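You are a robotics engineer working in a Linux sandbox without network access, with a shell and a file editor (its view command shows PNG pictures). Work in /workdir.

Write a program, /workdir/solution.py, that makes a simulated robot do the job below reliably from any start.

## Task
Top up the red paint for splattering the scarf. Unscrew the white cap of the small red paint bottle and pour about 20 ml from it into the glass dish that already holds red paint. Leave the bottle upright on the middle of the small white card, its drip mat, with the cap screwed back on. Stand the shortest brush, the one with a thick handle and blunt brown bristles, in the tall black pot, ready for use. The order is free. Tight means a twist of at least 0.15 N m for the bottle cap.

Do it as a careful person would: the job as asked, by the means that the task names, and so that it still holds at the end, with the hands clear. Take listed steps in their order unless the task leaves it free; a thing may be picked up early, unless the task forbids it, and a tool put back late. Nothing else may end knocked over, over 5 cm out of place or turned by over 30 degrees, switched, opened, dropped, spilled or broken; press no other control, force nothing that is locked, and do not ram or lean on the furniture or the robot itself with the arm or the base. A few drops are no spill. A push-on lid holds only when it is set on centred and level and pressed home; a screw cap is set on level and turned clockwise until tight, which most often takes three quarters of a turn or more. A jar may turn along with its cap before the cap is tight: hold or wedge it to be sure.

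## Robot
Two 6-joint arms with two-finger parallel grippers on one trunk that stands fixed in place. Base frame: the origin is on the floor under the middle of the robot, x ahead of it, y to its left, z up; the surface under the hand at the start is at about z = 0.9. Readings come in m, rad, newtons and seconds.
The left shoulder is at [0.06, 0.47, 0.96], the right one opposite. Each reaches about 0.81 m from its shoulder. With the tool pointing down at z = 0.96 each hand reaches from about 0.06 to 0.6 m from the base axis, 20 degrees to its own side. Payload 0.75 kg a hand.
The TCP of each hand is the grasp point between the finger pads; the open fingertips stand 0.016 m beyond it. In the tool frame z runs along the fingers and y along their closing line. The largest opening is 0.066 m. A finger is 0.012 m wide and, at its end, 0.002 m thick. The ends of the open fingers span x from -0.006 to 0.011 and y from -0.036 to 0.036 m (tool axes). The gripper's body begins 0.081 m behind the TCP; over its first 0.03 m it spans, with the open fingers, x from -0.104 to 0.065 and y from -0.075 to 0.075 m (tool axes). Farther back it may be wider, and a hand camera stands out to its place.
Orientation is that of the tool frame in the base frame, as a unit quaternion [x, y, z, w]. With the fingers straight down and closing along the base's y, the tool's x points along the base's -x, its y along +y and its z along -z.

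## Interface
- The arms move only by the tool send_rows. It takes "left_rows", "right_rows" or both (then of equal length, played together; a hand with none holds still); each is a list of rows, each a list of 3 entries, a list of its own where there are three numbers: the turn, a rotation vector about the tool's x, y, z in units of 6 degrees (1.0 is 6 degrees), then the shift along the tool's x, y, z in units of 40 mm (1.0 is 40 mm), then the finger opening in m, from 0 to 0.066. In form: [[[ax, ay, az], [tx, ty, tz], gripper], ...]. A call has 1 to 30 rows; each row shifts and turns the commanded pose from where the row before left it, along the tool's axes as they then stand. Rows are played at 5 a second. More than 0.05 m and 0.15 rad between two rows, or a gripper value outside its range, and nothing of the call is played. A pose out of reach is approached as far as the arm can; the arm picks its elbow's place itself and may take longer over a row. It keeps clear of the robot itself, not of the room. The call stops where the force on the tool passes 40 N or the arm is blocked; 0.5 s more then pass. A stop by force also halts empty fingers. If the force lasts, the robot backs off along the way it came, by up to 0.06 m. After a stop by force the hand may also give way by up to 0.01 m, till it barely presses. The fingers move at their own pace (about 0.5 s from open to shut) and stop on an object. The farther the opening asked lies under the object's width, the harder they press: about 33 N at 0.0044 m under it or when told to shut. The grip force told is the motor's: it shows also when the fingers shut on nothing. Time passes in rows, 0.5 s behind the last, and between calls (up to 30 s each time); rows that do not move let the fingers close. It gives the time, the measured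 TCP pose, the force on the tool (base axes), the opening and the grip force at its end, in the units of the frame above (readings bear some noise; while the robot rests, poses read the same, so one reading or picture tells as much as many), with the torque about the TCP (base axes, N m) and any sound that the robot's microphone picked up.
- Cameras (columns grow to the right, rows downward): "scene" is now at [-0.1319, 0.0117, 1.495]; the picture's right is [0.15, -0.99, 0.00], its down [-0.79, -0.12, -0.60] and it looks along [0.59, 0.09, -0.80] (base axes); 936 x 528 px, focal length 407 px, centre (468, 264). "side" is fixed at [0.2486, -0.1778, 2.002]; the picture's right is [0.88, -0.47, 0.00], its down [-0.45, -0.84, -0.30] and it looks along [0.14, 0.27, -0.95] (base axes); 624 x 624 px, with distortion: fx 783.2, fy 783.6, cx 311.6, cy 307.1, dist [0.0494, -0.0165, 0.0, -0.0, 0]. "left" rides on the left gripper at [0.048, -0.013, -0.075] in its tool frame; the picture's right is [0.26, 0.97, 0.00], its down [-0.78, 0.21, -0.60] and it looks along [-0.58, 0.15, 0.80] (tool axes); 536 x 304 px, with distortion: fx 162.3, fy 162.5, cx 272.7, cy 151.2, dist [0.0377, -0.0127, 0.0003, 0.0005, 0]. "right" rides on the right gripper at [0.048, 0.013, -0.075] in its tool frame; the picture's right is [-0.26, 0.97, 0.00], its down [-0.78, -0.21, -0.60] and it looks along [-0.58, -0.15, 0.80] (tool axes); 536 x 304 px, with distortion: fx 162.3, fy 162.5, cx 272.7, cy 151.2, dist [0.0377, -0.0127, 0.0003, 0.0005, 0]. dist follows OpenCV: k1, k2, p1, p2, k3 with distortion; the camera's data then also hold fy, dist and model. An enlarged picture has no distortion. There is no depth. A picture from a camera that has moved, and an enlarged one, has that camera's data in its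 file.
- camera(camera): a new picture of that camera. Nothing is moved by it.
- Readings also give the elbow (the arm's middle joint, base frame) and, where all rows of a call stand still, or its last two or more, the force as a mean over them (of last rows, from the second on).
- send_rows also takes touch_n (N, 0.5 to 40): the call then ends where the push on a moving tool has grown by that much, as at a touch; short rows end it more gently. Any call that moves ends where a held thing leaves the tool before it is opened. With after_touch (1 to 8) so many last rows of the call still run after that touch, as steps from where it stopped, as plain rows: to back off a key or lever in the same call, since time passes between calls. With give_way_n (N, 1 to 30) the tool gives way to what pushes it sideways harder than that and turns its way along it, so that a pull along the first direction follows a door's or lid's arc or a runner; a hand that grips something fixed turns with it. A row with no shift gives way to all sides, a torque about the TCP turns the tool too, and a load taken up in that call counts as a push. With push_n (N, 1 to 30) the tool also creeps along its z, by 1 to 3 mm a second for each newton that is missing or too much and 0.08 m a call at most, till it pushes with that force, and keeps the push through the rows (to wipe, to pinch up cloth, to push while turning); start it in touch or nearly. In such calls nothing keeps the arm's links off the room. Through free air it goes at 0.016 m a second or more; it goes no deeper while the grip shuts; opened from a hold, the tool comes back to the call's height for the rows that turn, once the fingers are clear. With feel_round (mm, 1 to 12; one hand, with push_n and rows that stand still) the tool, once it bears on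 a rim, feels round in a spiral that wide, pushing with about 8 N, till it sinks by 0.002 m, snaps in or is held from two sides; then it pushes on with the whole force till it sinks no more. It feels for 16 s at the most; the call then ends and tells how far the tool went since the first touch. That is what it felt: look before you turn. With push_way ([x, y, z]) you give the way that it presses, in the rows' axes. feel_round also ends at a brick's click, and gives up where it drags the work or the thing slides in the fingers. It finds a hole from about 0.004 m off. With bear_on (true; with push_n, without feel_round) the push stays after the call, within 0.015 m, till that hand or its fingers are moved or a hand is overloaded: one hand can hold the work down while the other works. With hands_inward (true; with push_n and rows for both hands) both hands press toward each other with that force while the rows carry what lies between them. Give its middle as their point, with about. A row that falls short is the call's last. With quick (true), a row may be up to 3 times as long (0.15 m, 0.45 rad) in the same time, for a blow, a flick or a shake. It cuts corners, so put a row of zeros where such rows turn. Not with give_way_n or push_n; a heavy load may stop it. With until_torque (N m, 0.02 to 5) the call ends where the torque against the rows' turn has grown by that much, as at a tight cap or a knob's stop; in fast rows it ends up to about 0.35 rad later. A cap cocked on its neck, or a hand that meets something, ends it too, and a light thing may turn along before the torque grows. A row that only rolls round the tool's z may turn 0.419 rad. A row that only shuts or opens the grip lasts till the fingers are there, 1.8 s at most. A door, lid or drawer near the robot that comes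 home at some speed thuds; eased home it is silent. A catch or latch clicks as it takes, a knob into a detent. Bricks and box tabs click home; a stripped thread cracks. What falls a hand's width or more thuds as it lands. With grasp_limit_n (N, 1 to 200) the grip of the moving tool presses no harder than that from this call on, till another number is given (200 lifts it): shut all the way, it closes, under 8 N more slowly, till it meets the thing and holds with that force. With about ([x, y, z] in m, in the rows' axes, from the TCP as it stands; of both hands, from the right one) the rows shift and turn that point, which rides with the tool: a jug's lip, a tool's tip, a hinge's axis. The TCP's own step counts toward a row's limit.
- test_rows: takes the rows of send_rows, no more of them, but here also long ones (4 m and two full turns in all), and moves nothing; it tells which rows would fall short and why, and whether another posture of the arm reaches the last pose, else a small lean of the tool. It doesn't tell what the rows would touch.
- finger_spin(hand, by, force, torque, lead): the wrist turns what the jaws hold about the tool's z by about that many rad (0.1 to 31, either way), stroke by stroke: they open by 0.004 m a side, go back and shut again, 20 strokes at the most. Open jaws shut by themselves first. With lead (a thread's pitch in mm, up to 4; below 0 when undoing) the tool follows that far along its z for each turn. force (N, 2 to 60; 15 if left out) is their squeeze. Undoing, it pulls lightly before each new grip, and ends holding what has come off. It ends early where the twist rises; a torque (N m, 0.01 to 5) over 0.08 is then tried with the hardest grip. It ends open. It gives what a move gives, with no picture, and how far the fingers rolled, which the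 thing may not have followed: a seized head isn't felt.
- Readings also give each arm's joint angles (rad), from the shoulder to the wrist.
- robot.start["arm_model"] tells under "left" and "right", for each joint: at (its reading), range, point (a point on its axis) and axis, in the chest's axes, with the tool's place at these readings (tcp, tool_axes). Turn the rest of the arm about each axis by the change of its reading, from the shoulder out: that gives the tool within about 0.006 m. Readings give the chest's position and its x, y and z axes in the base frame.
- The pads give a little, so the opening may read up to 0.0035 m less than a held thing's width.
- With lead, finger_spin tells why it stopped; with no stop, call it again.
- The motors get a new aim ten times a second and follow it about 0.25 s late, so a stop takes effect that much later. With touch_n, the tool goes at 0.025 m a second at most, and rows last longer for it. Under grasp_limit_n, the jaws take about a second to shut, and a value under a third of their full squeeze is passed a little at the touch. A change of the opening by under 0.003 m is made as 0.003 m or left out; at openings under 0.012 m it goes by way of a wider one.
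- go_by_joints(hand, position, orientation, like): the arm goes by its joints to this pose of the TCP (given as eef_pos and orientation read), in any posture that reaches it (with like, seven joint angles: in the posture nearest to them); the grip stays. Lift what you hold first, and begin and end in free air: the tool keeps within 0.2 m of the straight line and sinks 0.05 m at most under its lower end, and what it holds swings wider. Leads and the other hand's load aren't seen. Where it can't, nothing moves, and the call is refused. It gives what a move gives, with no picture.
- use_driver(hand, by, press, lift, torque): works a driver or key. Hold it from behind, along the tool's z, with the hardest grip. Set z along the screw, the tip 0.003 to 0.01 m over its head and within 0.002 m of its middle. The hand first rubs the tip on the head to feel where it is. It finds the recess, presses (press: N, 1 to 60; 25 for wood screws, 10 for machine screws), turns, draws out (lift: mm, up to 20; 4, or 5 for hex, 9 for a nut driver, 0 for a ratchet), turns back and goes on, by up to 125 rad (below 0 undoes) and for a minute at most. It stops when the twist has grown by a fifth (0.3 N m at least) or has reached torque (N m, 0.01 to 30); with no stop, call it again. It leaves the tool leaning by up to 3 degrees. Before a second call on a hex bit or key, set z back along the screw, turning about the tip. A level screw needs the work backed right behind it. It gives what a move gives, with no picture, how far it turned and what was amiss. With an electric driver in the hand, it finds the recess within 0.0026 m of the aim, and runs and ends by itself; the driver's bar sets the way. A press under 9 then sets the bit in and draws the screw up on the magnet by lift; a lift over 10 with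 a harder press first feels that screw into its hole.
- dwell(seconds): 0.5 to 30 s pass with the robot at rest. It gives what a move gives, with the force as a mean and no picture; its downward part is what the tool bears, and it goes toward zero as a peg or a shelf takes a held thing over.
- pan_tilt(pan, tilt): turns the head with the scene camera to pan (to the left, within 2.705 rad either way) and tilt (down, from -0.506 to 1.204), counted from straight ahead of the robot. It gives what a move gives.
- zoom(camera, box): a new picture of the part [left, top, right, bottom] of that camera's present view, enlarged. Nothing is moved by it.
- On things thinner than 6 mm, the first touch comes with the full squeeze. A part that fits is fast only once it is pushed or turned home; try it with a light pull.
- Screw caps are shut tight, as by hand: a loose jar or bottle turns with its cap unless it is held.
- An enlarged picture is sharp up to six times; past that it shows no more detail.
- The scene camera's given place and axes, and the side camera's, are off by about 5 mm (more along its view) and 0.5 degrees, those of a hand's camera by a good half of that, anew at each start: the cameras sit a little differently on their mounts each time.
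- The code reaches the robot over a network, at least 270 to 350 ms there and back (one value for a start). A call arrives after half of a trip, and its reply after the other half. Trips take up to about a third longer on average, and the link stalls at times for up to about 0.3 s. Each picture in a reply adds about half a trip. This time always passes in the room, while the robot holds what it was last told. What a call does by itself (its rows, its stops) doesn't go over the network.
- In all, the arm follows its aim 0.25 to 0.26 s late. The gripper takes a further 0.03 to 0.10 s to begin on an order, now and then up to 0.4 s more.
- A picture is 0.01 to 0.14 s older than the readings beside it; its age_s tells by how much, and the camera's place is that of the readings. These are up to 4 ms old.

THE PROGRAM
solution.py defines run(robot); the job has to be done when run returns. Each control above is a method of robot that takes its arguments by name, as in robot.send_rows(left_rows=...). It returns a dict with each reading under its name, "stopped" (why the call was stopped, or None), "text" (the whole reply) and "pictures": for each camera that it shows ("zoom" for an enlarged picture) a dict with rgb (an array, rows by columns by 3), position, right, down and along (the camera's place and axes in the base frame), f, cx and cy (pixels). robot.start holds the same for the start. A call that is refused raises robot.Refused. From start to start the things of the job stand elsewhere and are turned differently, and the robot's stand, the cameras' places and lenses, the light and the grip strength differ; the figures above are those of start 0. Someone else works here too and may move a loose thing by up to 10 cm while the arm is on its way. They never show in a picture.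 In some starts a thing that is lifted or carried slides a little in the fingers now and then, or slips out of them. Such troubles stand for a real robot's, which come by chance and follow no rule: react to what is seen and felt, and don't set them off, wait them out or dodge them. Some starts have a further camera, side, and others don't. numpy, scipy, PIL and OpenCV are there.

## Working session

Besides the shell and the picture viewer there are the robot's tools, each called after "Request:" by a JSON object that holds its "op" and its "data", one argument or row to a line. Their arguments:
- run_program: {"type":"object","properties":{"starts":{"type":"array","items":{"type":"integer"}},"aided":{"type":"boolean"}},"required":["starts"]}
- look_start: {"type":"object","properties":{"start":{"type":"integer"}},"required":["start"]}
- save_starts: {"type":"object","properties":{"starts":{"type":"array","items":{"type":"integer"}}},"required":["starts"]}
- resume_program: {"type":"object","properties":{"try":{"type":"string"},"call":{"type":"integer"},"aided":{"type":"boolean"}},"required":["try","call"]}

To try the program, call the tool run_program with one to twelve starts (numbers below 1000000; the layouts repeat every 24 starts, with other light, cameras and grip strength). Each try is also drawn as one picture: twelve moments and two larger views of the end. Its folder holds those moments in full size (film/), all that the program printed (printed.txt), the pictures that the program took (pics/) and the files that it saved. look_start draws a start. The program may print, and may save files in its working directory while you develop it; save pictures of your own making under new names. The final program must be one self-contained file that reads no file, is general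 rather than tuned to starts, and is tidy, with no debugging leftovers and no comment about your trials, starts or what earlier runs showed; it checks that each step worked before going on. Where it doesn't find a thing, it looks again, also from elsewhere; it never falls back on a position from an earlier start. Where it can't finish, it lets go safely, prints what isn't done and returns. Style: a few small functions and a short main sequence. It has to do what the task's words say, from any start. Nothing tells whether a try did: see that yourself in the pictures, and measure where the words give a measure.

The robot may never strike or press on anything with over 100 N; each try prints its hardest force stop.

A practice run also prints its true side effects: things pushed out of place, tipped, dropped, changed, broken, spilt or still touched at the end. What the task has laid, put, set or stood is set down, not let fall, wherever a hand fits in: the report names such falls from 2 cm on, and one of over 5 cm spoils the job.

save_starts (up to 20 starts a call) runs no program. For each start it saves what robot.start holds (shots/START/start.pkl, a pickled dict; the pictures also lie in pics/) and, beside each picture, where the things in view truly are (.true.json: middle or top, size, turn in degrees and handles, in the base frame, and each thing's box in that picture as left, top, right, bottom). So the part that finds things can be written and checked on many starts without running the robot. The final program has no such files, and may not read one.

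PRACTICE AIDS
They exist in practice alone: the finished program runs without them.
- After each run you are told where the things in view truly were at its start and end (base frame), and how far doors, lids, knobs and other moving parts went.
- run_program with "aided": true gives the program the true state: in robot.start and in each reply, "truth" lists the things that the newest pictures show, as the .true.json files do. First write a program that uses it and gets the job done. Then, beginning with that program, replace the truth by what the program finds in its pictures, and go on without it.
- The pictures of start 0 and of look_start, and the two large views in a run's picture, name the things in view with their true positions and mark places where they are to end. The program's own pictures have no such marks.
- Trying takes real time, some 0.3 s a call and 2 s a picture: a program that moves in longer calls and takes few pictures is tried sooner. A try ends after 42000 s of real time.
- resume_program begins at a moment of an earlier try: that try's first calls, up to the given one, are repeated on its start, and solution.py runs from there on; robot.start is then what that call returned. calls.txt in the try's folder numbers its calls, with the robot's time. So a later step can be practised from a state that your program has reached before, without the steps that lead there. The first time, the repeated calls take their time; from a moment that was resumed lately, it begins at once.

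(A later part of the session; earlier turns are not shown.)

```bash
cd /workdir; cat src/e_cell.py src/f_moves.py
```

```text
# ---------------------------------------------------------------- the work place

CYLINDERS = {"pot": (0.041, 0.126), "dish": (0.035, 0.037), "bottle": (0.018, 0.1)}
LANDMARKS = ("card", "pot", "dish", "bottle")
CLUTTER_HEIGHT = 0.17
HEAD_SPREAD = np.array([0.005, 0.005, 0.008, 0.012, 0.012, 0.012])
ARM_SPREAD = np.r_[np.array([1, 0.5, 0.5, 2.5, 2, 3]) * DEG, np.array([6, 3, 3, 2, 2, 3.5]) * MM, [0.25 * DEG] * 3]


def gaps(spheres, cylinders):
    """Distances between balls and upright cylinders (x, y, radius, top)."""
    side = np.linalg.norm(spheres[:, None, :2] - cylinders[:, :2], axis=2) - cylinders[:, 2]
    over = spheres[:, 2:3] - cylinders[:, 3]
    return np.where((side > 0) & (over > 0), np.hypot(side, over), np.maximum(side, over)) - spheres[:, 3:]


def ball_gap(a, b):
    return (cdist(a[:, :3], b[:, :3]) - a[:, 3:] - b[:, 3]).min()


class Cell:
    """The robot and what it knows about the table."""

    def __init__(self, robot):
        self.robot, self.rng = robot, np.random.default_rng(1)
        self.left, self.right = self.arms = Arm(robot, "left"), Arm(robot, "right")
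        self.left.twin, self.right.twin = self.right, self.left
        self.head = np.zeros(6)
        self.places, self.clutter = {"table edge": shift(0.15, 0, TABLE)}, NOTHING
        self.camera, self.loose = None, list(OUTLINES)

    def aim_head(self, pan=0.0, tilt=0.75):
        self.robot.pan_tilt(pan=pan, tilt=tilt)
        self.camera = View(self.robot.camera(camera="scene")["pictures"]["scene"])

    def block(self, view):
        view.blockers = carry(inv(view.pose), np.vstack([arm.balls(load=NOTHING) for arm in self.arms])) + [0, 0, 0, 2 * MM]
        return view

    def zoom(self, point, radius):
        """An enlarged scene picture of what lies within the radius of a point."""
        self.camera.pose = self.camera.read @ motion(self.head)
        middle = self.camera.project(np.array(point, float))
        half = self.camera.f * radius / np.linalg.norm(point - self.camera.pose[:3, 3])
        half = np.minimum(max(half, 45) * np.array([1.77, 1]), self.camera.size / 2)
        middle = np.clip(middle, half, self.camera.size - half)
        box = np.r_[middle - half, middle + half].round().astype(int).tolist()
        view = View(self.robot.zoom(camera="scene", box=box)["pictures"]["zoom"])
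        view.pose = view.read @ motion(self.head)
        return self.block(view)

    def overview(self):
        return self.zoom([0.47, -0.03, TABLE], 0.33)

    def snapshot(self, arm):
        """A picture from a hand's camera."""
        arm.wait()
        view = View(self.robot.camera(camera=arm.hand)["pictures"][arm.hand])
        view.pose = arm.camera_pose(arm.q, view.read, arm.error)
        self.block(view)
        view.blockers = view.blockers[view.blockers[:, 2] > view.blockers[:, 3] + 5 * MM]
        return view

    def obstacles(self, without=()):
        """The table and the things on it as upright cylinders."""
        found = [[*(self.places["table edge"] @ shift(100))[:2, 3], 100, TABLE - 0.02 * ("table" in without)]]
        for name, place in self.places.items():
            if name in CYLINDERS and name not in without:
                found.append([*place[:2, 3], CYLINDERS[name][0], TABLE + CYLINDERS[name][1]])
            elif name == "brush" and name not in without:
                found.extend([x, y, 0.009, z] for x, y, z in apply(place, grid(np.linspace(-68, 68, 9), 0, 16)))
        return np.vstack([found, NOTHING if "clutter" in without else self.clutter])

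    def room(self, arm, without=(), **shape):
        """A function that tells the arm's clearance from everything else at given joint angles."""
        cylinders, others = self.obstacles(without), arm.twin.balls()

        def clearance(q):
            spheres = arm.balls(q, **shape)
            return min(gaps(spheres, cylinders).min(), ball_gap(spheres, others))
        return clearance

    def route(self, arm, goal, without=(), margin=0.025):
        """Joint angles, a row apart, on a free way to the goal: direct, or else by raised or random postures."""
        clearance = self.room(arm, without)

        def leg(a, b):
            n = int(np.ceil(max(abs(b - a) @ [0.7, 0.7, 0.45, 0.15, 0.2, 0] / 0.04, abs(b - a).sum() / 0.13, 1)))
            return list(np.linspace(a, b, n + 1)[1:])

        def raised(q):
            return q + self.rng.normal([0, -0.2, -0.1, 0, 0, 0], [0.15, 0.25, 0.25, 0.3, 0.3, 0.3])
        ends = [(arm.pose_at(q)[:3, 3], clearance(q)) for q in (arm.q, goal)]

        def free(q):
            point = arm.pose_at(q)[:3, 3]
            need = min(margin, *(max(gap, 0) * 0.8 + 0.1 * np.linalg.norm(point - end) - 2 * MM for end, gap in ends))
            return (q > JOINT_LOW).all() and (q < JOINT_HIGH).all() and q[2] > 0.4 and point[0] > 0.1 and clearance(q) > need
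        for attempt in range(300):
            vias = [[], [raised((arm.q + goal) / 2)], [raised(arm.q), raised(goal)]][attempt and 1 + attempt % 2]
            stops = [arm.q, *vias, goal]
            path = [q for a, b in zip(stops, stops[1:]) for q in leg(a, b)]
            if all(free(q) for q in vias + path[::4] + path):
                return path
        raise Trouble(f"the {arm.hand} arm finds no free way")

    def travel(self, arm, goal, without=()):
        """Take the arm to the joint angles through free air."""
        arm.play(self.route(arm, goal, without))

    def park(self, *arms):
        for arm in arms or self.arms:
            goal = min(arm.postures(tool_pose([0.25, -0.5 * SIGN[arm.hand], 1.16], 0, np.pi / 2)), key=lambda q: abs(q[3]))
            if abs(goal - arm.q).max() > 0.15:
                self.travel(arm, goal)


# ---------------------------------------------------------------- finding things

def fit_poses(views, things, reach):
    """Fit things, each (outline, guess, spread, pivot), to pictures of which the first has the trusted camera.

    Gives their poses and the edges' support for each.
    """
    n = len(things)
    spread = np.concatenate([thing[2] for thing in things] + [[0.002] * 3 + [0.015] * 3] * (len(views) - 1))

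    def pose(i, x):
        _, guess, _, pivot = things[i]
        return guess @ pivot @ motion(x[6 * i:]) @ inv(pivot)

    def camera(k, x):
        return views[k].pose @ motion(x[6 * (n + k - 1):]) if k else views[0].pose
    sightings = [(view, things[i][0], lambda x, i=i, k=k: inv(camera(k, x)) @ pose(i, x))
                 for i in range(n) for k, view in enumerate(views)]
    x, roll = np.zeros(len(spread)), min(max(spread[3:6]), 8 * DEG)
    for share in (1, 0.4):
        matches = [m for sighting in sightings for m in overlay_matches([sighting], x, reach * share, roll * share)]
        x = refine(sightings, solve(matches, x, spread, 2), spread, (7, 4, 2.5, 2))
    sketch(sightings, x)  #D
    return [pose(i, x) for i in range(n)], [support(sightings[i * len(views):][:len(views)], x) for i in range(n)]


def fit_on_table(view, name, guess, reach=40):
    """The pose of a thing that rests on the table, from one picture, and the edges' support."""
    spread = [0.02, 0.02, 1e-6, 1e-6, 1e-6, 0.2 if name in YAWS else 1e-6]
    (pose,), (held,) = fit_poses([view], [(OUTLINES[name], guess, spread, np.eye(4))], reach)
    return pose, held


def close_up(cell, name, place):
    return cell.zoom(place[:3, 3] + UP * CYLINDERS.get(name, (0, 0))[1] / 2, 0.095)


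def search(cell, view, maps, name, enlarge):
    """The pose of a thing in a picture, found by its colours and confirmed by its outline, or None."""
    found, best, seen = None, 0.33, None
    for guess, score in candidates(view, maps, name):
        if score > best:
            if enlarge and (seen is None or apart(guess, seen) > 0.03):
                seen, view = guess, close_up(cell, name, guess)
            place, held = fit_on_table(view, name, guess)
            if score * held > best:
                found, best = place, score * held
    log("search", name, best, found if found is None else found[:2, 3])  #D
    return found


def find_clutter(cell, view, maps):
    """Whatever else stands on the table, as tall thin cylinders."""
    known = [np.c_[np.tile([x, y], (5, 1)), np.linspace(TABLE, top, 5), [radius + 0.015] * 5]
             for x, y, radius, top in cell.obstacles(["clutter"])[1:]]
    view.blockers = np.vstack([view.blockers, carry(inv(view.pose), np.vstack(known))])
    points = apply(inv(view.pose), WORK_AREA)
    odd = sample(np.maximum(maps["bare"], maps["white"]), view.pixels(points)) < 0.4
    odd &= view.inside(view.pixels(points)) & (apply(inv(cell.places["table edge"]), WORK_AREA)[:, 0] > 0.02)
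    odd[odd] = ~view.hidden(points[odd] * 1.1)
    odd = odd.reshape(-1, len(np.unique(WORK_AREA[:, 0]))).astype(np.uint8)
    odd = cv2.erode(odd, np.ones((4, 4), np.uint8))[::3, ::3] > 0
    spots = WORK_AREA.reshape(-1, len(np.unique(WORK_AREA[:, 0])), 3)[::3, ::3][odd]
    return np.c_[spots[:, :2], np.tile([0.012, TABLE + CLUTTER_HEIGHT], (len(spots), 1))]


def viewpoints(cell):
    """Pictures of the table, each with whether it can be enlarged: from the head, the head turned, and the free hands."""
    yield cell.overview(), True
    try:
        for pan, tilt in ((0.3, 0.9), (-0.3, 0.6)):
            cell.aim_head(pan, tilt)
            yield cell.overview(), True
    finally:
        cell.aim_head()
    for arm in cell.arms:
        if arm.grip:
            for q in arm.postures(tool_pose([0.38, -0.13 * SIGN[arm.hand], 1.17], 0, np.pi / 2, np.pi / 2 * SIGN[arm.hand]))[:1]:
                cell.travel(arm, q)
                view = cell.snapshot(arm)
                cell.park(arm)
                yield view, False


def survey(cell, *names):
    """Find the things anew, from as many viewpoints as it takes."""
    missing, first = list(names), None
    with closing(viewpoints(cell)) as views:
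        for view, enlarge in views:
            maps = colour_maps(view)
            first = first or (view, maps)
            for name in list(missing):
                place = search(cell, view, maps, name, enlarge)
                if place is not None:
                    cell.places[name] = place
                    missing.remove(name)
            if not missing:
                return first
    raise Trouble(f"the {missing[0]} was not found")


def survey_all(cell):
    """With the arms out of the way, find everything that stands or lies on the table."""
    cell.park()
    cell.clutter = find_clutter(cell, *survey(cell, *cell.loose))


# ---------------------------------------------------------------- calibration

def lookouts(cell, arm, count):
    """Well spread postures high over the table from which the hand's camera sees the landmarks."""
    camera = View(cell.robot.start["pictures"][arm.hand])
    mount = inv(Arm(cell.robot, arm.hand).read) @ camera.read
    camera.blockers = carry(inv(mount), hand_balls(OPEN)[:2 * len(FINGER)]) + [0, 0, 0, 8 * MM]
    marks = np.array([cell.places[name][:3, 3] for name in LANDMARKS])
    good = []
    for _ in range(20000):
        point = cell.rng.uniform([0.2, -0.3, 1.06], [0.5, 0.3, 1.2])
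        heading, pitch, roll = cell.rng.uniform([-0.7, 0.3, -3], [0.7, 1.7, 3])
        T = tool_pose(point, bearing(arm.hand, point) + heading, pitch, roll)
        seen = apply(inv(T @ mount), marks)
        shows = (seen[:, 2] > 0) & camera.inside(camera.pixels(seen), 60) & ~camera.hidden(seen)
        if shows[0] and shows.sum() >= 3 and seen[0, 2] < 0.33 and apply(T, GRIPPER_BODY[:, :3])[:, 2].min() > 1.08:
            good += [q for q in arm.postures(T) if q[4] > 0.25 and abs(q[3]) < 1.4 and q[2] > 0.9]
        if len(good) >= 40:
            break
    good, chosen = np.array(good), []
    for _ in range(min(count, len(good))):
        spacing = cdist(good * [1, 1, 1, 1, 1, 0.5], np.array(chosen or [good.mean(0)]) * [1, 1, 1, 1, 1, 0.5]).min(1)
        chosen.append(good[spacing.argmax()])
    return sorted(chosen, key=lambda q: q[5])


def adjust(cell, zooms, shots):
    """Fit the errors of the head and the arms and the landmarks' places to all pictures at once."""
    first = {name: 36 + 3 * i for i, name in enumerate(LANDMARKS)}
    spread = np.r_[HEAD_SPREAD, ARM_SPREAD, ARM_SPREAD, [0.05, 0.05, 0.1], [0.05, 0.05, 1e-6] * 3]
    x = np.r_[cell.head, cell.left.error, cell.right.error, np.zeros(12)]

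    def place(name, x):
        dx, dy, yaw = x[first[name]:][:3]
        return cell.places[name] @ shift(dx, dy) @ turn(2, yaw)

    def sighting(view, name, camera):
        return view, OUTLINES[name], lambda x: inv(camera(x)) @ place(name, x)
    sightings = [sighting(view, name, lambda x, view=view: view.read @ motion(x[:6])) for name, view in zooms.items()]
    matches = edge_matches(sightings, x, 4)
    for arm, q, view in shots:
        at = 6 + 15 * cell.arms.index(arm)
        rough = [sighting(view, name, lambda x, view=view: view.read @ motion(x[:6])) for name in zooms]
        seen = [sighting(view, name, lambda x, a=arm, q=q, view=view, at=at: a.camera_pose(q, view.read, x[at:at + 15]))
                for name in zooms]
        alone = [(view, outline, lambda y, pose=pose: pose(np.r_[y, x[6:]])) for _, outline, pose in rough]
        loose, y = np.array([0.008] * 3 + [0.04] * 3), np.zeros(6)
        y = refine(alone, solve(overlay_matches(alone, y, 50, 7 * DEG), y, loose * [0.3, 0.3, 0.3, 1, 1, 1], 2), loose)
        if support(alone, y) > 0.35:
            matches += [(view, s[2], *m[2:]) for s, m in zip(seen, edge_matches(alone, y, 3))]
            sightings += seen
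    for noise in (10, 3, 1):
        x = solve(matches, x, spread, noise)
    x = refine(sightings, x, spread, (6, 4, 2.5, 2))
    cell.head, cell.left.error, cell.right.error = x[:6], x[6:21], x[21:36]
    fit = support(sightings, x)
    for name in zooms:
        cell.places[name] = place(name, x)
    return fit


def calibrate(cell):
    zooms = {name: close_up(cell, name, cell.places[name]) for name in LANDMARKS}
    adjust(cell, zooms, [])
    shots = []
    for arm in cell.arms:
        for q in lookouts(cell, arm, 6):
            cell.travel(arm, q)
            view = cell.snapshot(arm)
            shots.append((arm, arm.q, view))
        cell.park(arm)
    return adjust(cell, zooms, shots)




def prepare(cell):
    """Find the things and calibrate the cameras and the arms on them, again if one was moved meanwhile."""
    cell.park()
    cell.aim_head()
    survey_all(cell)
    fit = calibrate(cell)
    before = dict(cell.places)
    survey_all(cell)
    log("calibrated", fit, [apart(before[name], cell.places[name]) / MM for name in LANDMARKS])  #D
    if fit < 0.6 or max(apart(before[name], cell.places[name]) for name in LANDMARKS) > 0.005:
        raise Trouble("the calibration does not agree with the pictures")


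# ---------------------------------------------------------------- choosing poses, picking and placing

AMPLE = 0.03
NO_WAY = (0, None, None)


def first_item(plan):
    return plan[0]


def above(T, height):
    return shift(z=height) @ T


def behind(T, distance):
    return T @ shift(z=-distance)


def upright(T, place):
    """The pose stood upright at a place, without turning it about the vertical."""
    return shift(*place[:3, 3]) @ turn(2, np.arctan2(T[1, 0] - T[0, 1], T[0, 0] + T[1, 1]))


def ease(q):
    """How far a posture is from stretch, a straight wrist and the joints' ends, on the scale of a clearance."""
    ends = min((q - JOINT_LOW).min(), (JOINT_HIGH - q).min())
    return AMPLE * min((q[2] - 0.55) / 0.5, (abs(q[4]) - 0.12) / 0.35, (ends - 0.03) / 0.3)


def merit(values):
    """A worst-case score, with the mean as a tie-breaker."""
    values = np.minimum(values, AMPLE)
    return values.min() + 0.2 * values.mean() * (values.min() > 0)


def best_way(cell, arm, ways, without=(), start=None, **shape):
    """Of several ways (lists of poses) the roomiest one: its score, itself and the joint angles at its start."""
    clearance, best = cell.room(arm, without, **shape), NO_WAY
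    for way in ways:
        for q in [start] if start is not None else [q for q in arm.postures(way[0]) if abs(q[3]) < 1.9]:
            path = arm.follow([T for a, b in zip(way, way[1:]) for T in between(a, b, 0.03, 0.2)], q)
            if path is None:
                continue
            eases = [ease(p) for p in [q] + path]
            if merit(eases + [AMPLE] * len(eases)) > best[0]:
                score = merit(eases + [clearance(p) for p in [q] + path]) * (1 - 0.03 * abs(q[3]) - 0.01 * abs(q[5]))
                best = max(best, (score, way, q), key=first_item)
    return best


def require(plan, what):
    if plan[0] <= 0:
        raise Trouble(f"there is no room to {what}")
    return plan[1:]


def look_at(cell, arm, name):
    """Make sure with a hand's camera that a thing is about where it is thought to be, and note its exact place."""
    place, held = fit_on_table(cell.snapshot(arm), name, cell.places[name], 30)
    log("look", name, twist(inv(cell.places[name]) @ place) / MM, held)  #D
    if held < 0.45 or apart(place, cell.places[name]) > 0.012:
        raise Trouble(f"the {name} is not where it was")
    cell.places[name] = place


def grasp(cell, arm, name, way, q, opening, width, force=200):
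    """Go to the start of the way, steer to its second pose by the hand's camera and grasp the thing there."""
    grip = inv(cell.places[name]) @ way[1]
    arm.set_grip(opening)
    cell.travel(arm, q)
    look_at(cell, arm, name)
    arm.line(behind(cell.places[name] @ grip, 0.035), tolerance=2 * MM)
    look_at(cell, arm, name)
    arm.line(cell.places[name] @ grip, 0.005, MM)
    in_hand = inv(arm.pose) @ cell.places[name]
    arm.set_grip(0, force)
    log("grasp", name, arm.hand, arm.opening, cell.robot.last[arm.hand + "_grip_force"])  #D
    arm.check_hold(name, width)
    return in_hand @ shift(*-in_hand[1, :3] * in_hand[1, 3])


def held_pose(cell, arm, outline, in_hand):
    """Where a held thing sits in the tool's frame, seen anew. It can only have slid along the finger pads."""
    views = [cell.snapshot(arm), cell.zoom(arm.pose[:3, 3], 0.09)]
    spread, best = [0.008, 0.0005, 0.008, 0.005, 0.15, 0.005], (0, None)
    for swing in np.array([0, 14, -14, 28, -28]) * DEG:
        guess = turn(1, swing) @ in_hand
        (pose,), (held,) = fit_poses(views, [(outline, arm.pose @ guess, spread, inv(guess))], 30)
        best = max(best, (held - 0.1 * abs(swing), inv(arm.pose) @ pose), key=first_item)
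        if best[0] > 0.6:
            break
    log("held", twist(best[1] @ inv(in_hand)) / MM, best[0])  #D
    if best[0] < 0.4:
        raise Trouble(f"what the {arm.hand} hand holds cannot be made out")
    return best[1]


def set_down(arm, goal, opening):
    """Lower what the hand holds till the tool is at the goal, let go and back off."""
    arm.line(above(goal, 0.008), tolerance=MM)
    arm.line(above(goal, -MM), 0.002, 2 * MM)
    let_go(arm, opening)


def let_go(arm, opening):
    arm.set_grip(opening)
    arm.line(behind(arm.pose, 0.07), 0.007, 0.01)
```

```bash
cd /workdir; cat src/g_brush.py src/h_bottle.py
```

```text
# ---------------------------------------------------------------- the brush

BRUSH_BALLS = np.vstack([balls(grid(np.linspace(-70, -30, 6), 0, 7), 5), balls(grid(np.linspace(-20, 66, 9), 0, 7), 7.5)])
FERRULE, HANDLE_END, BRUSH_WIDTH, BRUSH_OPENING = 0.045, -0.0735, 0.013, 0.032
POT_FLOOR, POT_WALL = 0.007, np.c_[circle(38, 0, 48)[:, :2], np.tile([0.0025, 0.125], (48, 1))]


def brush_grip(along, slant, roll):
    """The tool in the lying brush's frame, slanted towards the handle, its fingertips just clear of the table."""
    T = tool_pose([along, 0, 0.007], np.pi, slant * DEG, roll) @ shift(-0.004)
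    finger = carry(T, FINGER)
    return T @ shift(z=((finger[:, 2] - finger[:, 3]).min() - MM) / np.sin(slant * DEG))


def stands_in_pot(grip):
    """For each lean the lowest pose in the pot's frame at which the hand can let go, and how far the brush then sinks."""
    found = []
    for lean in np.arange(-10, 25, 8) * DEG:
        fits = []
        for offset in np.arange(-24, 25, 4) * MM:
            for drop in np.arange(2, 30, 2) * MM:
                height = POT_FLOOR + drop + (FERRULE - HANDLE_END) * np.cos(lean)
                pose = shift(offset, 0, height) @ turn(1, lean - np.pi / 2) @ shift(-FERRULE, 0, -0.007)
                if gaps(carry(pose, BRUSH_BALLS), POT_WALL).min() < 6 * MM:
                    break
                room = gaps(carry(pose @ grip, hand_balls(BRUSH_OPENING)), POT_WALL).min()
                if room > 4 * MM:
                    fits.append((drop - 0.1 * room - HANDLE_END * (np.cos(lean) - np.cos(27 * DEG)), pose))
                    break
        found += sorted(fits, key=first_item)[:1]
    return found


def plan_stand(cell, arm, grip):
    """The best way to lower the brush into the pot when it is held by this grip."""
    pot, plans = cell.places["pot"][:3, 3], [NO_WAY]
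    for sink, pose in stands_in_pot(grip):
        ends = [shift(*pot) @ turn(2, bearing(arm.hand, pot) + off) @ pose @ grip for off in np.arange(-60, 61, 15) * DEG]
        ways = [[above(T, 0.14), T] for T in ends]
        score, way, q = best_way(cell, arm, ways, ["pot", "brush"], opening=BRUSH_OPENING, load=NOTHING)
        plans.append((score * np.interp(sink, [0.012, 0.022, 0.04], [1, 0.5, 0.1]), way, q))
    return max(plans, key=first_item)


def plan_take(cell, arm, grip, place):
    T = place @ grip
    return best_way(cell, arm, [[behind(T, 0.07), T, above(T, 0.05)]], ["brush", "table"], opening=BRUSH_OPENING)


def best_take(cell, stands, place):
    """The best (score, arm, grip) by which a brush that lies at the place gets into the pot."""
    best = NO_WAY
    for score, arm, grip in sorted(stands, key=first_item, reverse=True):
        if score > best[0]:
            best = max(best, (min(score, plan_take(cell, arm, grip, place)[0]), arm, grip), key=first_item)
    return best


def plan_relay(cell, stands):
    """The best (score, arm, grip, place) by which to lay the brush handier on the table first."""
    grips = [brush_grip(along, slant, roll) for along in (0.035, -0.015) for slant in (70, 90, 110) for roll in (0, np.pi)]
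    takes = [(plan_take(cell, arm, grip, cell.places["brush"])[0], arm, grip) for arm in cell.arms for grip in grips]
    edge, best = cell.places["table edge"], NO_WAY
    others = np.vstack([cell.obstacles(["brush"])[1:], [*cell.places["card"][:2, 3], 0.065, TABLE + 0.02]])
    for y in np.arange(-0.3, 0.16, 0.05):
        for yaw in np.arange(0, 360, 30) * DEG:
            place = edge @ shift(0.045 + 0.045 * abs(np.cos(yaw)), y - edge[1, 3]) @ turn(2, yaw)
            free = 2 * gaps(carry(place, BRUSH_BALLS), others).min()
            onward = min(free, best_take(cell, [s for s in stands if s[0] > best[0]], place)[0]) if free > best[0] else 0
            if onward > best[0]:
                score, arm, grip = best_take(cell, takes, place)
                best = max(best, (min(score, onward) - 0.01 * apart(place, cell.places["brush"]), arm, grip, place), key=first_item)
    return best


def pick_brush(cell, arm, grip):
    way, q = require(plan_take(cell, arm, grip, cell.places["brush"]), "take the brush")
    in_hand = grasp(cell, arm, "brush", way, q, BRUSH_OPENING, BRUSH_WIDTH)
    arm.line(above(arm.pose, 0.05), tolerance=0.01)
    return held_brush(cell, arm, in_hand)


def held_brush(cell, arm, in_hand):
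    arm.check_hold("brush", BRUSH_WIDTH)
    in_hand = held_pose(cell, arm, OUTLINES["brush"], in_hand)
    arm.load = carry(in_hand, BRUSH_BALLS)
    return in_hand


def lay_brush(cell, arm, in_hand, place):
    goal = place @ inv(in_hand)
    _, q = require(best_way(cell, arm, [[above(goal, 0.04), goal]], ["brush", "table"]), "lay the brush down")
    cell.travel(arm, q, ["brush"])
    set_down(arm, place @ inv(held_brush(cell, arm, in_hand)), BRUSH_OPENING)


def lower_into_pot(cell, arm, in_hand):
    """Carry the brush over the pot, see that both are as planned, and stand it inside on its handle."""
    for _ in range(3):
        way, q = require(plan_stand(cell, arm, inv(in_hand)), "stand the brush in the pot")
        cell.travel(arm, q, ["brush"])
        pot, end = cell.places["pot"], way[1] @ in_hand
        in_hand = held_brush(cell, arm, in_hand)
        survey(cell, "pot")
        goal = cell.places["pot"] @ inv(pot) @ end @ inv(in_hand)
        if np.linalg.norm((goal - way[1])[:3, 3]) < 0.008 and angle_between(goal[:3, 2], way[1][:3, 2]) < 5 * DEG:
            arm.line(above(goal, 0.14), tolerance=3 * MM)
            arm.line(above(goal, 0.03), tolerance=2 * MM)
            arm.line(goal, 0.004, 1.5 * MM)
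            arm.set_grip(BRUSH_OPENING)
            arm.line(above(behind(arm.pose, 0.04), 0.04), 0.006, 0.01)
            return
    raise Trouble("the brush could not be brought over the pot")


def brush_in_pot(cell):
    """Whether something bright stands in the pot's dark mouth."""
    view = close_up(cell, "pot", cell.places["pot"])
    mouth = apply(cell.places["pot"], np.vstack([circle(radius, 125, 90) for radius in range(2, 33)]))
    light = sample(view.lab, view.project(mouth))[:, 0]
    log("in pot", np.percentile(light, [10, 50, 90, 96, 98, 99]))  #D
    return np.percentile(light, 98) > np.median(light) + 45


def stand_brush(cell):
    """Stand the brush in the pot, bristles up. Where it lies awkwardly, it is first laid handier."""
    grips = [brush_grip(FERRULE, slant, roll) for slant in (55, 66, 78, 90) for roll in (0, np.pi)]
    for may_relay in (True, False):
        survey_all(cell)
        stands = [(plan_stand(cell, arm, grip)[0], arm, grip) for arm in cell.arms for grip in grips]
        direct = best_take(cell, stands, cell.places["brush"])
        relay = plan_relay(cell, stands) if may_relay and direct[0] < 0.02 else NO_WAY
        log("brush plans", direct[0], relay[0])  #D
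        if relay[0] < 1.2 * direct[0] + 1e-6:
            break
        _, arm, grip, place = relay
        lay_brush(cell, arm, pick_brush(cell, arm, grip), place)
    arm, grip = require(direct, "bring the brush to the pot")
    lower_into_pot(cell, arm, pick_brush(cell, arm, grip))
    cell.park()
    survey(cell, "pot")
    if not brush_in_pot(cell):
        raise Trouble("the brush is not in the pot")
    cell.loose.remove("brush")
    del cell.places["brush"]


# ---------------------------------------------------------------- carrying and holding the bottle

BOTTLE_BALLS = np.vstack([balls(circle(12, 5, 8), 5), balls(grid(0, 0, [18, 34, 50, 62]), 17.5), balls(grid(0, 0, 85), 15)])
CAP_GRIP, BODY_GRIP = 0.09, 0.04
CAP_WIDTH, BODY_WIDTH, CAP_OPENING = 0.031, 0.032, 0.054


def plan_cap_grip(cell, arm, place, pitch, roll):
    """The best way to reach the cap of a bottle standing at the place and to lift it."""
    point = place[:3, 3] + UP * CAP_GRIP
    grips = [tool_pose(point, bearing(arm.hand, point) + off, pitch, roll) for off in np.arange(-60, 61, 15) * DEG]
    return best_way(cell, arm, [[behind(T, 0.07), T, above(T, 0.04)] for T in grips], ["bottle"], opening=CAP_OPENING, load=NOTHING)


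def plan_carry(cell, target):
    """The best (score, arm, pitch, roll) by which to take the bottle by its cap and stand it at the target."""
    plans = [(min(plan_cap_grip(cell, arm, place, pitch, roll)[0] for place in (cell.places["bottle"], target)) * (1 + 0.1 * pitch),
              arm, pitch, roll) for arm in cell.arms for pitch in np.array([80, 65, 50, 35]) * DEG for roll in (0, np.pi)]
    return max(plans, key=first_item)


def held_bottle(cell, arm, in_hand):
    arm.check_hold("bottle", CAP_WIDTH)
    in_hand = held_pose(cell, arm, OUTLINES["bottle"], in_hand)
    arm.load = carry(in_hand, BOTTLE_BALLS)
    return in_hand


def carry_bottle(cell, target):
    """Take the closed bottle by its cap and stand it at the target."""
    arm, pitch, roll = require(plan_carry(cell, target), "carry the bottle")
    _, way, q = plan_cap_grip(cell, arm, cell.places["bottle"], pitch, roll)
    in_hand = grasp(cell, arm, "bottle", way, q, CAP_OPENING, CAP_WIDTH, 20)
    arm.line(above(arm.pose, 0.04), tolerance=0.01)
    in_hand = held_bottle(cell, arm, in_hand)
    way, q = require(plan_cap_grip(cell, arm, target, pitch, roll), "put the bottle down")
    cell.travel(arm, arm.follow(between(way[0], way[2], 0.03, 0.2), q)[-1], ["bottle"])
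    in_hand = held_bottle(cell, arm, in_hand)
    set_down(arm, upright(arm.pose @ in_hand, target) @ inv(in_hand), CAP_OPENING)
    cell.places["bottle"] = shift(*target[:3, 3])


def plan_hold(cell, place):
    """The best way for the left hand to the body of a bottle at the place, if the right one can turn its cap there."""
    grips = [tool_pose(place[:3, 3] + UP * BODY_GRIP, heading, 0.03) for heading in np.arange(-20, 11, 10) * DEG]
    score, way, q = best_way(cell, cell.left, [[behind(T, 0.06), T] for T in grips], ["bottle"], opening=OPEN)
    top = tool_pose(place[:3, 3] + UP * CAP_GRIP, 0, np.pi / 2)
    spin = best_way(cell, cell.right, [[above(top, 0.08), top]], ["bottle"], opening=OPEN)[0]
    swept = gaps(np.array([[*top[:3, 3] + UP * 0.1, 0.125]]), cell.obstacles(["bottle"])[1:]).min()
    return min(score, spin, swept) + 0.3 * min(score, spin), way, q


def work_spot(cell):
    """A free spot near the table's edge, where both hands can get at the bottle."""
    edge = cell.places["table edge"]
    spots = [shift(*(edge @ shift(0.04, y - edge[1, 3]))[:3, 3]) for y in np.arange(-0.2, 0.06, 0.02)]
    others = cell.obstacles(["bottle"])[1:]
    return max(spots, key=lambda spot: min(plan_hold(cell, spot)[0], gaps(carry(spot, BOTTLE_BALLS), others).min()))


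def hold_bottle(cell):
    """Bring the bottle to the work spot and take its body in the left hand."""
    survey_all(cell)
    spot = work_spot(cell)
    if plan_hold(cell, cell.places["bottle"])[0] < 0.6 * plan_hold(cell, spot)[0]:
        carry_bottle(cell, spot)
        cell.park()
    way, q = require(plan_hold(cell, cell.places["bottle"]), "hold the bottle")
    cell.bottle_in_hand = grasp(cell, cell.left, "bottle", way, q, OPEN, BODY_WIDTH)
    cell.left.load = carry(cell.bottle_in_hand, BOTTLE_BALLS)


def place_bottle(cell):
    """Stand the bottle on the middle of the card, again if the card is found to lie elsewhere afterwards."""
    survey_all(cell)
    if apart(cell.places["bottle"], cell.places["card"]) > 0.006:
        carry_bottle(cell, cell.places["card"])
        survey_all(cell)
    log("on card", apart(cell.places["bottle"], cell.places["card"]) / MM)  #D
    if apart(cell.places["bottle"], cell.places["card"]) > 0.006:
        raise Trouble("the bottle is not on the middle of the card")
```

```bash
cd /workdir; cat src/i_cap.py src/j_pour.py src/k_main.py dev/hooks.py dev/build.py dev/off.py dev/t15.py dev/pm.py
```

```text
# ---------------------------------------------------------------- the cap

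OPEN_BOTTLE = revolved([(17, 5, 17, 65), (10.2, 78, 10.2, 93)], [(10.2, 94.3, 1), (16.9, 65.6, 0), (16.4, 1, 0)], 3)
CAP = revolved([(15.4, 79, 15.4, 96)], [(15.3, 76.9, -1), (15.1, 98.1, 1)], 2.5)
CAP_BALLS = balls(circle(8, 85, 6), 8)
MOUTH = shift(z=0.085)
THREAD_PITCH, STROKE_END, TIGHT = 0.0033, 2.65, 0.22


def rolled(arm, T, angle):
    """The joint angles for a tool pose that points down, with the last joint at this angle."""
    found = [q for spin in (0, np.pi) for q in arm.postures(T @ turn(2, spin)) if abs(q[3]) < 1.5]
    if not found:
        raise Trouble(f"the {arm.hand} hand cannot get over the cap")
    return np.r_[found[0][:5], angle]


def over_cap(cell, height, angle):
    """The right tool's pose on the bottle's axis, this high above its grip on the cap, and its joint angles."""
    q = rolled(cell.right, tool_pose(cell.places["bottle"][:3, 3] + UP * (CAP_GRIP + height), 0, np.pi / 2), angle)
    return cell.right.pose_at(q), q


def regrip(arm, angle):
    """Let go of the cap, roll back to the angle and take hold again."""
    arm.set_grip(0.042)
    arm.roll(angle, rate=0.25)
    arm.set_grip(0)
    arm.check_hold("cap", CAP_WIDTH)


def unscrew(arm):
    while arm.q[5] > 0.2 - STROKE_END:
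        before = arm.q[5]
        if arm.roll(-STROKE_END, THREAD_PITCH) or arm.q[5] > before - 0.1:
            raise Trouble("the cap does not turn")


def bottle_and_cap(cell):
    """The poses of the held bottle and the held cap, from all three cameras. The cap's frame is the closed bottle's."""
    left, right = cell.arms
    left.check_hold("bottle", BODY_WIDTH)
    right.check_hold("cap", CAP_WIDTH)
    views = [cell.snapshot(left), cell.snapshot(right), cell.zoom(left.pose[:3, 3] + UP * 0.06, 0.05)][::-1]
    spread = [0.004, 0.004, 0.004, 0.03, 0.03, 1e-6]
    things = [(OPEN_BOTTLE, left.pose @ cell.bottle_in_hand, spread, MOUTH), (CAP, right.pose @ cell.cap_in_hand, spread, MOUTH)]
    poses, held = fit_poses(views, things, 16)
    log("pair", held, apply(inv(poses[0] @ MOUTH) @ poses[1], UP * 0.085) / MM, poses[0][:3, 2], poses[1][:3, 2], poses[0][2, 3])  #D
    if min(held) < 0.4:
        raise Trouble("the cap and the bottle's neck cannot be made out")
    return poses


def lift_cap(cell):
    """Try the cap with a short pull and, if the bottle stays behind, lift it off. Tells whether it came."""
    left, right = cell.arms
    start, level = right.pose, left.pose[2, 3]
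    right.line(above(start, 0.01), 0.003, 0.004)
    log("pull", (left.pose[2, 3] - level) / MM, (right.pose - start)[2, 3] / MM)  #D
    if (right.pose - start)[2, 3] - (left.pose[2, 3] - level) < 0.005:
        right.line(start, 0.003, 2 * MM)
        return False
    right.line(above(start, 0.032), 0.005, 2 * MM)
    return True


def take_cap_off(cell):
    """Turn the cap, which the right hand holds, till it comes off the bottle."""
    right = cell.right
    for angle in (0, STROKE_END, STROKE_END):
        unscrew(right)
        regrip(right, angle)
        unscrew(right)
        cell.cap_in_hand = inv(right.pose) @ above(cell.left.pose @ cell.bottle_in_hand, 0.003)
        if lift_cap(cell):
            right.load = carry(cell.cap_in_hand, CAP_BALLS)
            bottle, cap = bottle_and_cap(cell)
            cell.bottle_in_hand, cell.cap_in_hand = inv(cell.left.pose) @ bottle, inv(right.pose) @ cap
            return
    raise Trouble("the cap does not come off")


def open_bottle(cell):
    cell.places["bottle"] = upright(np.eye(4), cell.left.pose @ cell.bottle_in_hand)
    start, q = over_cap(cell, 0.07, STROKE_END)
    grasp(cell, cell.right, "bottle", [start, above(start, -0.07)], q, CAP_OPENING, CAP_WIDTH)
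    take_cap_off(cell)


def hold_cap_aside(cell):
    """Take the cap out of the bottle's way and hold it low over a free part of the table."""
    arm = cell.right
    low = TABLE + 0.012 - carry(arm.pose, arm.load)[:, 2].min() + 0.008
    ways = [[arm.pose, shift(x, y) @ arm.pose, shift(x, y, low) @ arm.pose] for x in (0.03, 0.08) for y in (-0.2, -0.25, -0.3)]
    way, _ = require(best_way(cell, arm, ways, ["bottle", "table"], arm.q), "hold the cap aside")
    arm.line(way[1], tolerance=0.01)
    arm.line(way[2])


def set_cap_on(cell):
    """Centre the cap over the neck, level with it, and lower it until it sits on the thread."""
    left, right = cell.arms
    cell.cap_in_hand = held_pose(cell, right, CAP, cell.cap_in_hand)
    bottle, cap = left.pose @ cell.bottle_in_hand, right.pose @ cell.cap_in_hand
    right.line(above(right.pose, bottle[2, 3] + 0.035 - cap[2, 3]), tolerance=0.01)
    for gap in (0.035, 0.026, 0.026, 0.026):
        right.line(above(upright(right.pose @ cell.cap_in_hand, bottle), gap) @ inv(cell.cap_in_hand), 0.007, MM)
        bottle, cap = bottle_and_cap(cell)
        bottle = upright(bottle, bottle @ MOUTH) @ inv(MOUTH)
        cell.cap_in_hand = inv(right.pose) @ upright(cap, cap @ MOUTH) @ inv(MOUTH)
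        if gap < 0.03 and apart(bottle, cap @ MOUTH) < 1.5 * MM:
            break
    right.line(above(upright(right.pose @ cell.cap_in_hand, bottle), 0.002) @ inv(cell.cap_in_hand), 0.002, 0.003)
    bottle, cap = bottle_and_cap(cell)
    if (cap - bottle)[2, 3] > 0.007:
        raise Trouble("the cap does not sit on the neck")


def tighten(arm):
    """Turn the cap clockwise till it resists. Gives the angle that it took."""
    turned = 0
    while turned < 5 * np.pi:
        if arm.q[5] > STROKE_END - 0.2:
            regrip(arm, 0.2 - STROKE_END)
        before = arm.q[5]
        stopped = arm.roll(STROKE_END, THREAD_PITCH, until_torque=TIGHT)
        turned += max(arm.q[5] - before, 0.1)
        log("tighten", turned, arm.torque, stopped)  #D
        if arm.torque > TIGHT:
            return turned
    raise Trouble("the cap does not get tight")


def close_bottle(cell):
    set_cap_on(cell)
    if tighten(cell.right) < np.pi:
        take_cap_off(cell)
        raise Trouble("the cap went on crooked")
    let_go(cell.right, CAP_OPENING)


def release_bottle(cell):
    cell.park(cell.right)
    place = cell.left.pose @ cell.bottle_in_hand
    cell.places["bottle"] = shift(*place[:2, 3], TABLE)
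    cell.left.line(upright(place, cell.places["bottle"]) @ inv(cell.bottle_in_hand), 0.002, 2 * MM)
    let_go(cell.left, OPEN)


# ---------------------------------------------------------------- pouring

LIP = shift(0.01, 0, 0.094)
DISH_RADIUS, WANTED = 0.0313, 20.0
ML_PER_M = np.pi * DISH_RADIUS**2 * 1e6


def pour_pose(dish, heading, lean, tilt):
    """The bottle with its lip over the dish, its x axis along the heading, then tilted towards heading + lean."""
    height = np.interp(tilt / DEG, [0, 45, 60, 70, 80, 100], [165, 100, 80, 70, 63, 60]) * MM
    return shift(*dish[:3, 3]) @ turn(2, heading + lean) @ shift(-0.006, 0, height) @ turn(1, tilt) @ inv(LIP) @ turn(2, -lean)


def far_wall(view, dish, heights):
    """Points on the far side of the dish's inner wall, by height and direction."""
    away = np.arctan2(*(dish - view.pose)[1::-1, 3]) + np.linspace(-50, 50, 41) * DEG
    ring = DISH_RADIUS * np.stack([np.cos(away), np.sin(away), 0 * away], 1)
    return dish[:3, 3] + ring + heights[:, None, None] * UP


def paint_level(cell):
    """The height of the paint in the dish: the lowest edge that runs all along the far wall."""
    view = cell.zoom(cell.places["dish"][:3, 3] + UP * 0.02, 0.04)
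    dish, held = fit_on_table(view, "dish", cell.places["dish"], 20)
    heights = np.arange(8, 33, 0.1) * MM
    wall = sample(view.lab, view.project(far_wall(view, dish, heights)))
    edge = np.minimum(np.linalg.norm(wall[10:] - wall[:-10], axis=2), 15).mean(1)
    peaks = [i for i in range(8, len(edge) - 8) if edge[i] > 4.5 and edge[i] == edge[i - 8:i + 9].max()]
    log("level", held, [(heights[i + 5] / MM, edge[i]) for i in peaks])  #D
    if held < 0.55 or not peaks or apart(dish, cell.places["dish"]) > 0.004:
        raise Trouble("the paint in the dish cannot be seen where it was")
    near = slice(peaks[0] - 8, peaks[0] + 9)
    return np.average(heights[5:][near], weights=np.maximum(edge[near] - 0.6 * edge[peaks[0]], 0))


def hides_dish(cell, q):
    """Whether the left arm at these joint angles is between the head and the dish."""
    view = copy(cell.camera)
    view.blockers = carry(inv(view.pose), cell.left.balls(q)) + [0, 0, 0, 0.015]
    return view.hidden(apply(inv(view.pose) @ cell.places["dish"], circle(34, 30, 16))).any()


def plan_pour(cell):
    """The tool's pose for a tilt of the bottle over the dish, and an upright pose beside it that leaves the dish in view."""
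    arm, dish, in_hand = cell.left, cell.places["dish"], cell.bottle_in_hand
    facing = turn(2, -np.arctan2(*in_hand[2, 1::-1]))
    plans = []
    for heading in np.arange(-60, 31, 15) * DEG:
        for lean in np.arange(-60, 61, 15) * DEG:
            def tilted(tilt, heading=heading, lean=lean):
                return pour_pose(dish, heading, lean, tilt) @ facing @ inv(cell.bottle_in_hand)
            way = [arm.pose] + [tilted(tilt * DEG) for tilt in (0, 25, 45, 60, 80, 105)]
            plans.append((best_way(cell, arm, [way], ["bottle"], arm.q)[0] * (1 - 0.05 * abs(heading)), tilted))
    for score, tilted in sorted(plans, key=first_item, reverse=True)[:8]:
        sides = [shift(x, y) @ tilted(0) for y in (-0.1, 0.1, -0.14, 0.14, 0.18) for x in (-0.04, 0)]
        sides = [T for T in sides if not any(hides_dish(cell, q) for q in arm.postures(T))]
        aside, way, _ = best_way(cell, arm, [[arm.pose, T, tilted(0)] for T in sides], ["bottle"], arm.q)
        log("pour plan", score, aside, np.array(tilted.__defaults__) / DEG)  #D
        if min(score, aside) > 0.004:
            return tilted, way[1]
    raise Trouble("there is no room to pour")


def follow_slide(cell):
    """See whether the open bottle has slid in the left hand, and allow for it."""
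    cell.left.check_hold("bottle", BODY_WIDTH)
    in_hand = held_pose(cell, cell.left, OPEN_BOTTLE, cell.bottle_in_hand)
    slide = twist(in_hand @ inv(cell.bottle_in_hand))
    if np.linalg.norm(slide[:3]) > 3 * MM or np.linalg.norm(slide[3:]) > 3 * DEG:
        cell.bottle_in_hand, cell.left.load = in_hand, carry(in_hand, BOTTLE_BALLS)


def pour_portion(arm, tilted, aside, tilt):
    """Tilt the bottle over the dish for a moment and bring it back upright beside it."""
    angles = np.r_[np.linspace(0, tilt - 12 * DEG, 16)[1:], tilt - np.array([8, 5, 3, 1.5, 0.5, 0]) * DEG]
    arm.trace(between(arm.pose, tilted(0), 0.015, 0.06) + [tilted(a) for a in angles])
    arm.wait(1.5)
    log("tilt", tilt / DEG, twist(inv(tilted(tilt)) @ arm.pose) / MM, truth("paint bottle"))  #D
    arm.trace([tilted(a) for a in np.linspace(tilt, 0, 16)[1:]] + between(tilted(0), aside, 0.015, 0.06))


def pour(cell):
    """Pour in portions of growing tilt, reading the dish's level after each, until about the wanted amount is in."""
    arm = cell.left
    arm.line(above(arm.pose, TABLE + 0.072 - (arm.pose @ cell.bottle_in_hand)[2, 3]), tolerance=0.01)
    follow_slide(cell)
    survey(cell, "dish")
    tilted, aside = plan_pour(cell)
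    arm.line(aside, 0.015, 0.01)
    cell.first_level = cell.first_level or paint_level(cell)
    rate = 3.2
    while True:
        before, cell.poured = cell.poured, (paint_level(cell) - cell.first_level) * ML_PER_M
        log("poured", cell.poured)  #D
        if cell.poured > WANTED - 1.5:
            return
        if cell.tilt > 112 * DEG:
            raise Trouble("the bottle gives no more paint")
        rate = max(0.7 * rate, 1) if cell.poured - before < 1 and before > 2 else rate
        follow_slide(cell)
        cell.tilt += np.clip((WANTED - cell.poured) / rate, 0.6, 4) * DEG
        pour_portion(arm, tilted, aside, cell.tilt)


def bring_bottle_back(cell):
    """Stand the open bottle on the work spot again, still held."""
    arm = cell.left
    arm.line(above(cell.hold, 0.072), 0.015, 0.01)
    follow_slide(cell)
    goal = upright(arm.pose @ cell.bottle_in_hand, cell.places["bottle"]) @ inv(cell.bottle_in_hand)
    arm.line(above(goal, 0.008), tolerance=2 * MM)
    arm.line(goal, 0.002, 2 * MM)


# ---------------------------------------------------------------- the job

def run(robot):
    robot = Tap(robot)  #D
    cell = Cell(robot)
    cell.first_level, cell.poured, cell.tilt = None, 0.0, 72 * DEG
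    go_on(cell, 0)


def keep_hold(cell):
    cell.hold = cell.left.pose


STEPS = [prepare, stand_brush, hold_bottle, open_bottle, keep_hold, hold_cap_aside, pour, bring_bottle_back, close_bottle, release_bottle, place_bottle]


def go_on(cell, first):
    for i, step in enumerate(STEPS):
        if i >= first:
            save(cell, f"s{i}_{step.__name__}")
            try:
                step(cell)
            except Trouble as trouble:
                print("TROUBLE", step.__name__, trouble)
                if step is not prepare:
                    return
                step(cell)
import pickle, time as _time
np.set_printoptions(precision=2, suppress=True, linewidth=170, legacy='1.25')
NM={'card':'blank gift card','pot':'brush pot','dish':'red paint dish','bottle':'paint bottle','brush':'stencil brush'}
TAP=[None]; SKETCH=[True]
def _f(a):
    if isinstance(a,float) or isinstance(a,np.floating): return f'{a:.4g}'
    if isinstance(a,np.ndarray): return np.array2string(a,precision=3 if abs(a).max()<1.01 else 1)
    if isinstance(a,(list,tuple)): return '['+' '.join(_f(b) for b in a)+']'
    return str(a)
def log(*a): print(f'[{TAP[0].n if TAP[0] else 0}]',*map(_f,a))
def truth(name):
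    t=TAP[0].truth.get(name); return t and (t['centre'],t['yaw'],t['tilt'])
def sketch(sightings,x):
    if not (TAP[0] and SKETCH[0]): return
    views=[]
    for v,_,_ in sightings:
        if not any(v is w for w in views): views.append(v)
    ims=[]
    for v in views:
        px=np.vstack([expected_edges(v,o,p(x))[1] for w,o,p in sightings if w is v])
        im=v.rgb[...,::-1].copy()
        for a in px: cv2.circle(im,tuple(np.round(a*8).astype(int)),9,(0,255,0),-1,cv2.LINE_AA,3)
        c=(px.min(0)+px.max(0))/2 if len(px) else v.size/2; h=int(min(max(150,np.ptp(px,axis=0).max()*.65 if len(px) else 999),v.size[1]/2))
        c=np.clip(c,h,v.size-h).astype(int)
        ims.append(cv2.resize(im[c[1]-h:c[1]+h,c[0]-h:c[0]+h],(330,330),interpolation=cv2.INTER_AREA))
    TAP[0].k+=1; cv2.imwrite(f'fit_{TAP[0].n:04d}_{TAP[0].k:03d}.jpg',np.hstack(ims))
class Tap:
    """counts calls, keeps the newest truth"""
    def __init__(s,robot,n=0): s._r=robot; s.n=n; s.k=0; s.start=robot.start; s.Refused=robot.Refused; s.truth={}; s.last=None; s._t(robot.start); TAP[0]=s
    def _t(s,r):
        seen=set()
        for t in r.get('truth',[]):
            if t['name'] not in seen: s.truth[t['name']]=t; seen.add(t['name'])
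    def __getattr__(s,k):
        if k.startswith('_'): raise AttributeError(k)
        f=getattr(s._r,k)
        def g(**kw):
            s.n+=1; r=f(**kw); s._t(r)
            if 'time_s' in r and 'left_opening' in r: s.last=r
            if r.get('stopped'): print(f'[{s.n}] {k} STOPPED:',str(r['stopped'])[:200])
            for key in r:
                if 'sound' in key or 'heard' in key: print(f'[{s.n}] SOUND',key,r[key])
            return r
        return g
def save(cell,name):
    r=cell.robot
    d={k:v for k,v in vars(cell).items() if k not in('robot','left','right','arms')}
    arms=[{k:v for k,v in vars(a).items() if k not in('robot','twin')} for a in cell.arms]
    d['camera']=cell.camera and vars(cell.camera)
    pickle.dump((d,arms,r.n,r.truth),open(name+'.pkl','wb'))
    print('==',name,'call',r.n,'t',r.last and r.last['time_s'])
def load(robot,path):
    d,arms,n,truth=pickle.load(open(path,'rb'))
    r=None
    if robot is not None: r=Tap(robot,n); r.truth={**truth,**r.truth}
    cell=Cell.__new__(Cell); vars(cell).update(d); cell.robot=r
    if d['camera']: cell.camera=View.__new__(View); vars(cell.camera).update(d['camera'])
    cell.left,cell.right=cell.arms=Arm.__new__(Arm),Arm.__new__(Arm)
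    for a,v,t in zip(cell.arms,arms,cell.arms[::-1]): vars(a).update(v); a.robot=r; a.twin=t
    return cell
"""build.py [final]: solution.py as one file, with or without the development hooks"""
import sys,glob,re
parts=[open(f).read().strip('\n') for f in sorted(glob.glob('/workdir/src/*.py'))]
s='\n\n\n'.join(parts)+'\n'
if sys.argv[1:]==['final']: s=''.join(l for l in s.splitlines(True) if not l.rstrip().endswith('#D'))
else: s+='\n\n'+open('/workdir/dev/hooks.py').read()
if len(sys.argv)>2: s+=f'\ndef run(robot):\n    go_on(load(robot,"{glob.glob(f"/workdir/runs/{sys.argv[1]}/s{sys.argv[2]}_*.pkl")[0]}"),{sys.argv[2]})\n'
open('/workdir/solution.py','w').write(s)
"""offline cells from saved starts, with true places"""
from core import *
import json,glob
class Dummy:
    def __init__(s,n): s.start=pickle.load(open(f'/workdir/shots/{n}/start.pkl','rb'))
def offline(n):
    r=Dummy(n); cell=Cell(r)
    things={}
    for f in glob.glob(f'/workdir/shots/{n}/pics/*.true.json'):
        for t in json.load(open(f))['things']: things.setdefault(t['name'],[]).append(t)
    card=things['blank gift card'][0]['centre']
    for k,v in NM.items():
        t=min(things[v],key=lambda t:np.hypot(t['centre'][0]-card[0],t['centre'][1]-card[1]))
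        cell.places[k]=shift(*t['centre'][:2],TABLE)@turn(2,t['yaw']*DEG*(k in('brush','card')))
    cell.places['table edge']=shift(card[0]-.185,0,TABLE)
    bx,by=cell.places['bottle'][:2,3]
    cell.clutter=np.array([[bx+.173,by+.105,.045,1.07],[bx+.13,by-.162,.035,1.07],[bx+.21,by-.175,.035,1.07],[bx+.26,by+.03,.02,1.07]])
    for a in cell.arms:
        a.q=min(a.postures(tool_pose([0.25, -0.5 * SIGN[a.hand], 1.16], 0, np.pi / 2)), key=lambda q: abs(q[3])); a.read=links(a.hand,a.q)[2]
    v=View(r.start['pictures']['scene']); cell.camera=v
    return cell
from off import *
import time
for n in range(24):
    cell=offline(n); t=time.time()
    grips = [brush_grip(FERRULE, slant, roll) for slant in (55, 66, 78, 90) for roll in (0, np.pi)]
    stands = [(plan_stand(cell, arm, grip)[0], arm, grip) for arm in cell.arms for grip in grips]
    direct = best_take(cell, stands, cell.places["brush"]); t1=time.time()-t
    relay = plan_relay(cell, stands) if direct[0] < 0.02 else NO_WAY; t2=time.time()-t
    del cell.places['brush']
    spot=work_spot(cell); c1=plan_carry(cell,spot); h=plan_hold(cell,spot); cell.places['bottle']=spot; c2=plan_carry(cell,cell.places['card'])
    log(n,'direct',direct[0],direct[1] and direct[1].hand,'relay',relay[0],relay[1] and (relay[1].hand,relay[3][:2,3]),'spot',spot[:2,3],h[0],c1[0],c1[1].hand,c1[2]/DEG,c2[0],c2[1].hand,c2[2]/DEG,t1,t2,time.time()-t)
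import sys,glob,cv2; from mont import mont
d=sys.argv[1]; fs=sorted(glob.glob(f'/workdir/runs/{d}/pics/*.png'))
if len(sys.argv)>2:
    a,b=[int(x) for x in sys.argv[2].split(':')]; fs=[f for f in fs if a<=int(f.split('/')[-1].split('_')[0])<=b]
if len(sys.argv)>3 and sys.argv[3]!='all': fs=[f for f in fs if any(k in f for k in sys.argv[3].split(','))]
w=int(sys.argv[4]) if len(sys.argv)>4 else 536
ims=[cv2.imread(f) for f in fs]; ims=[cv2.resize(i,(w,int(w*i.shape[0]/i.shape[1])),interpolation=cv2.INTER_AREA) for i in ims]
cv2.imwrite('/workdir/dev/m.png',mont(ims,max(1,1650//w),1,[f.split('/')[-1][:-4] for f in fs])); print(len(fs))
```

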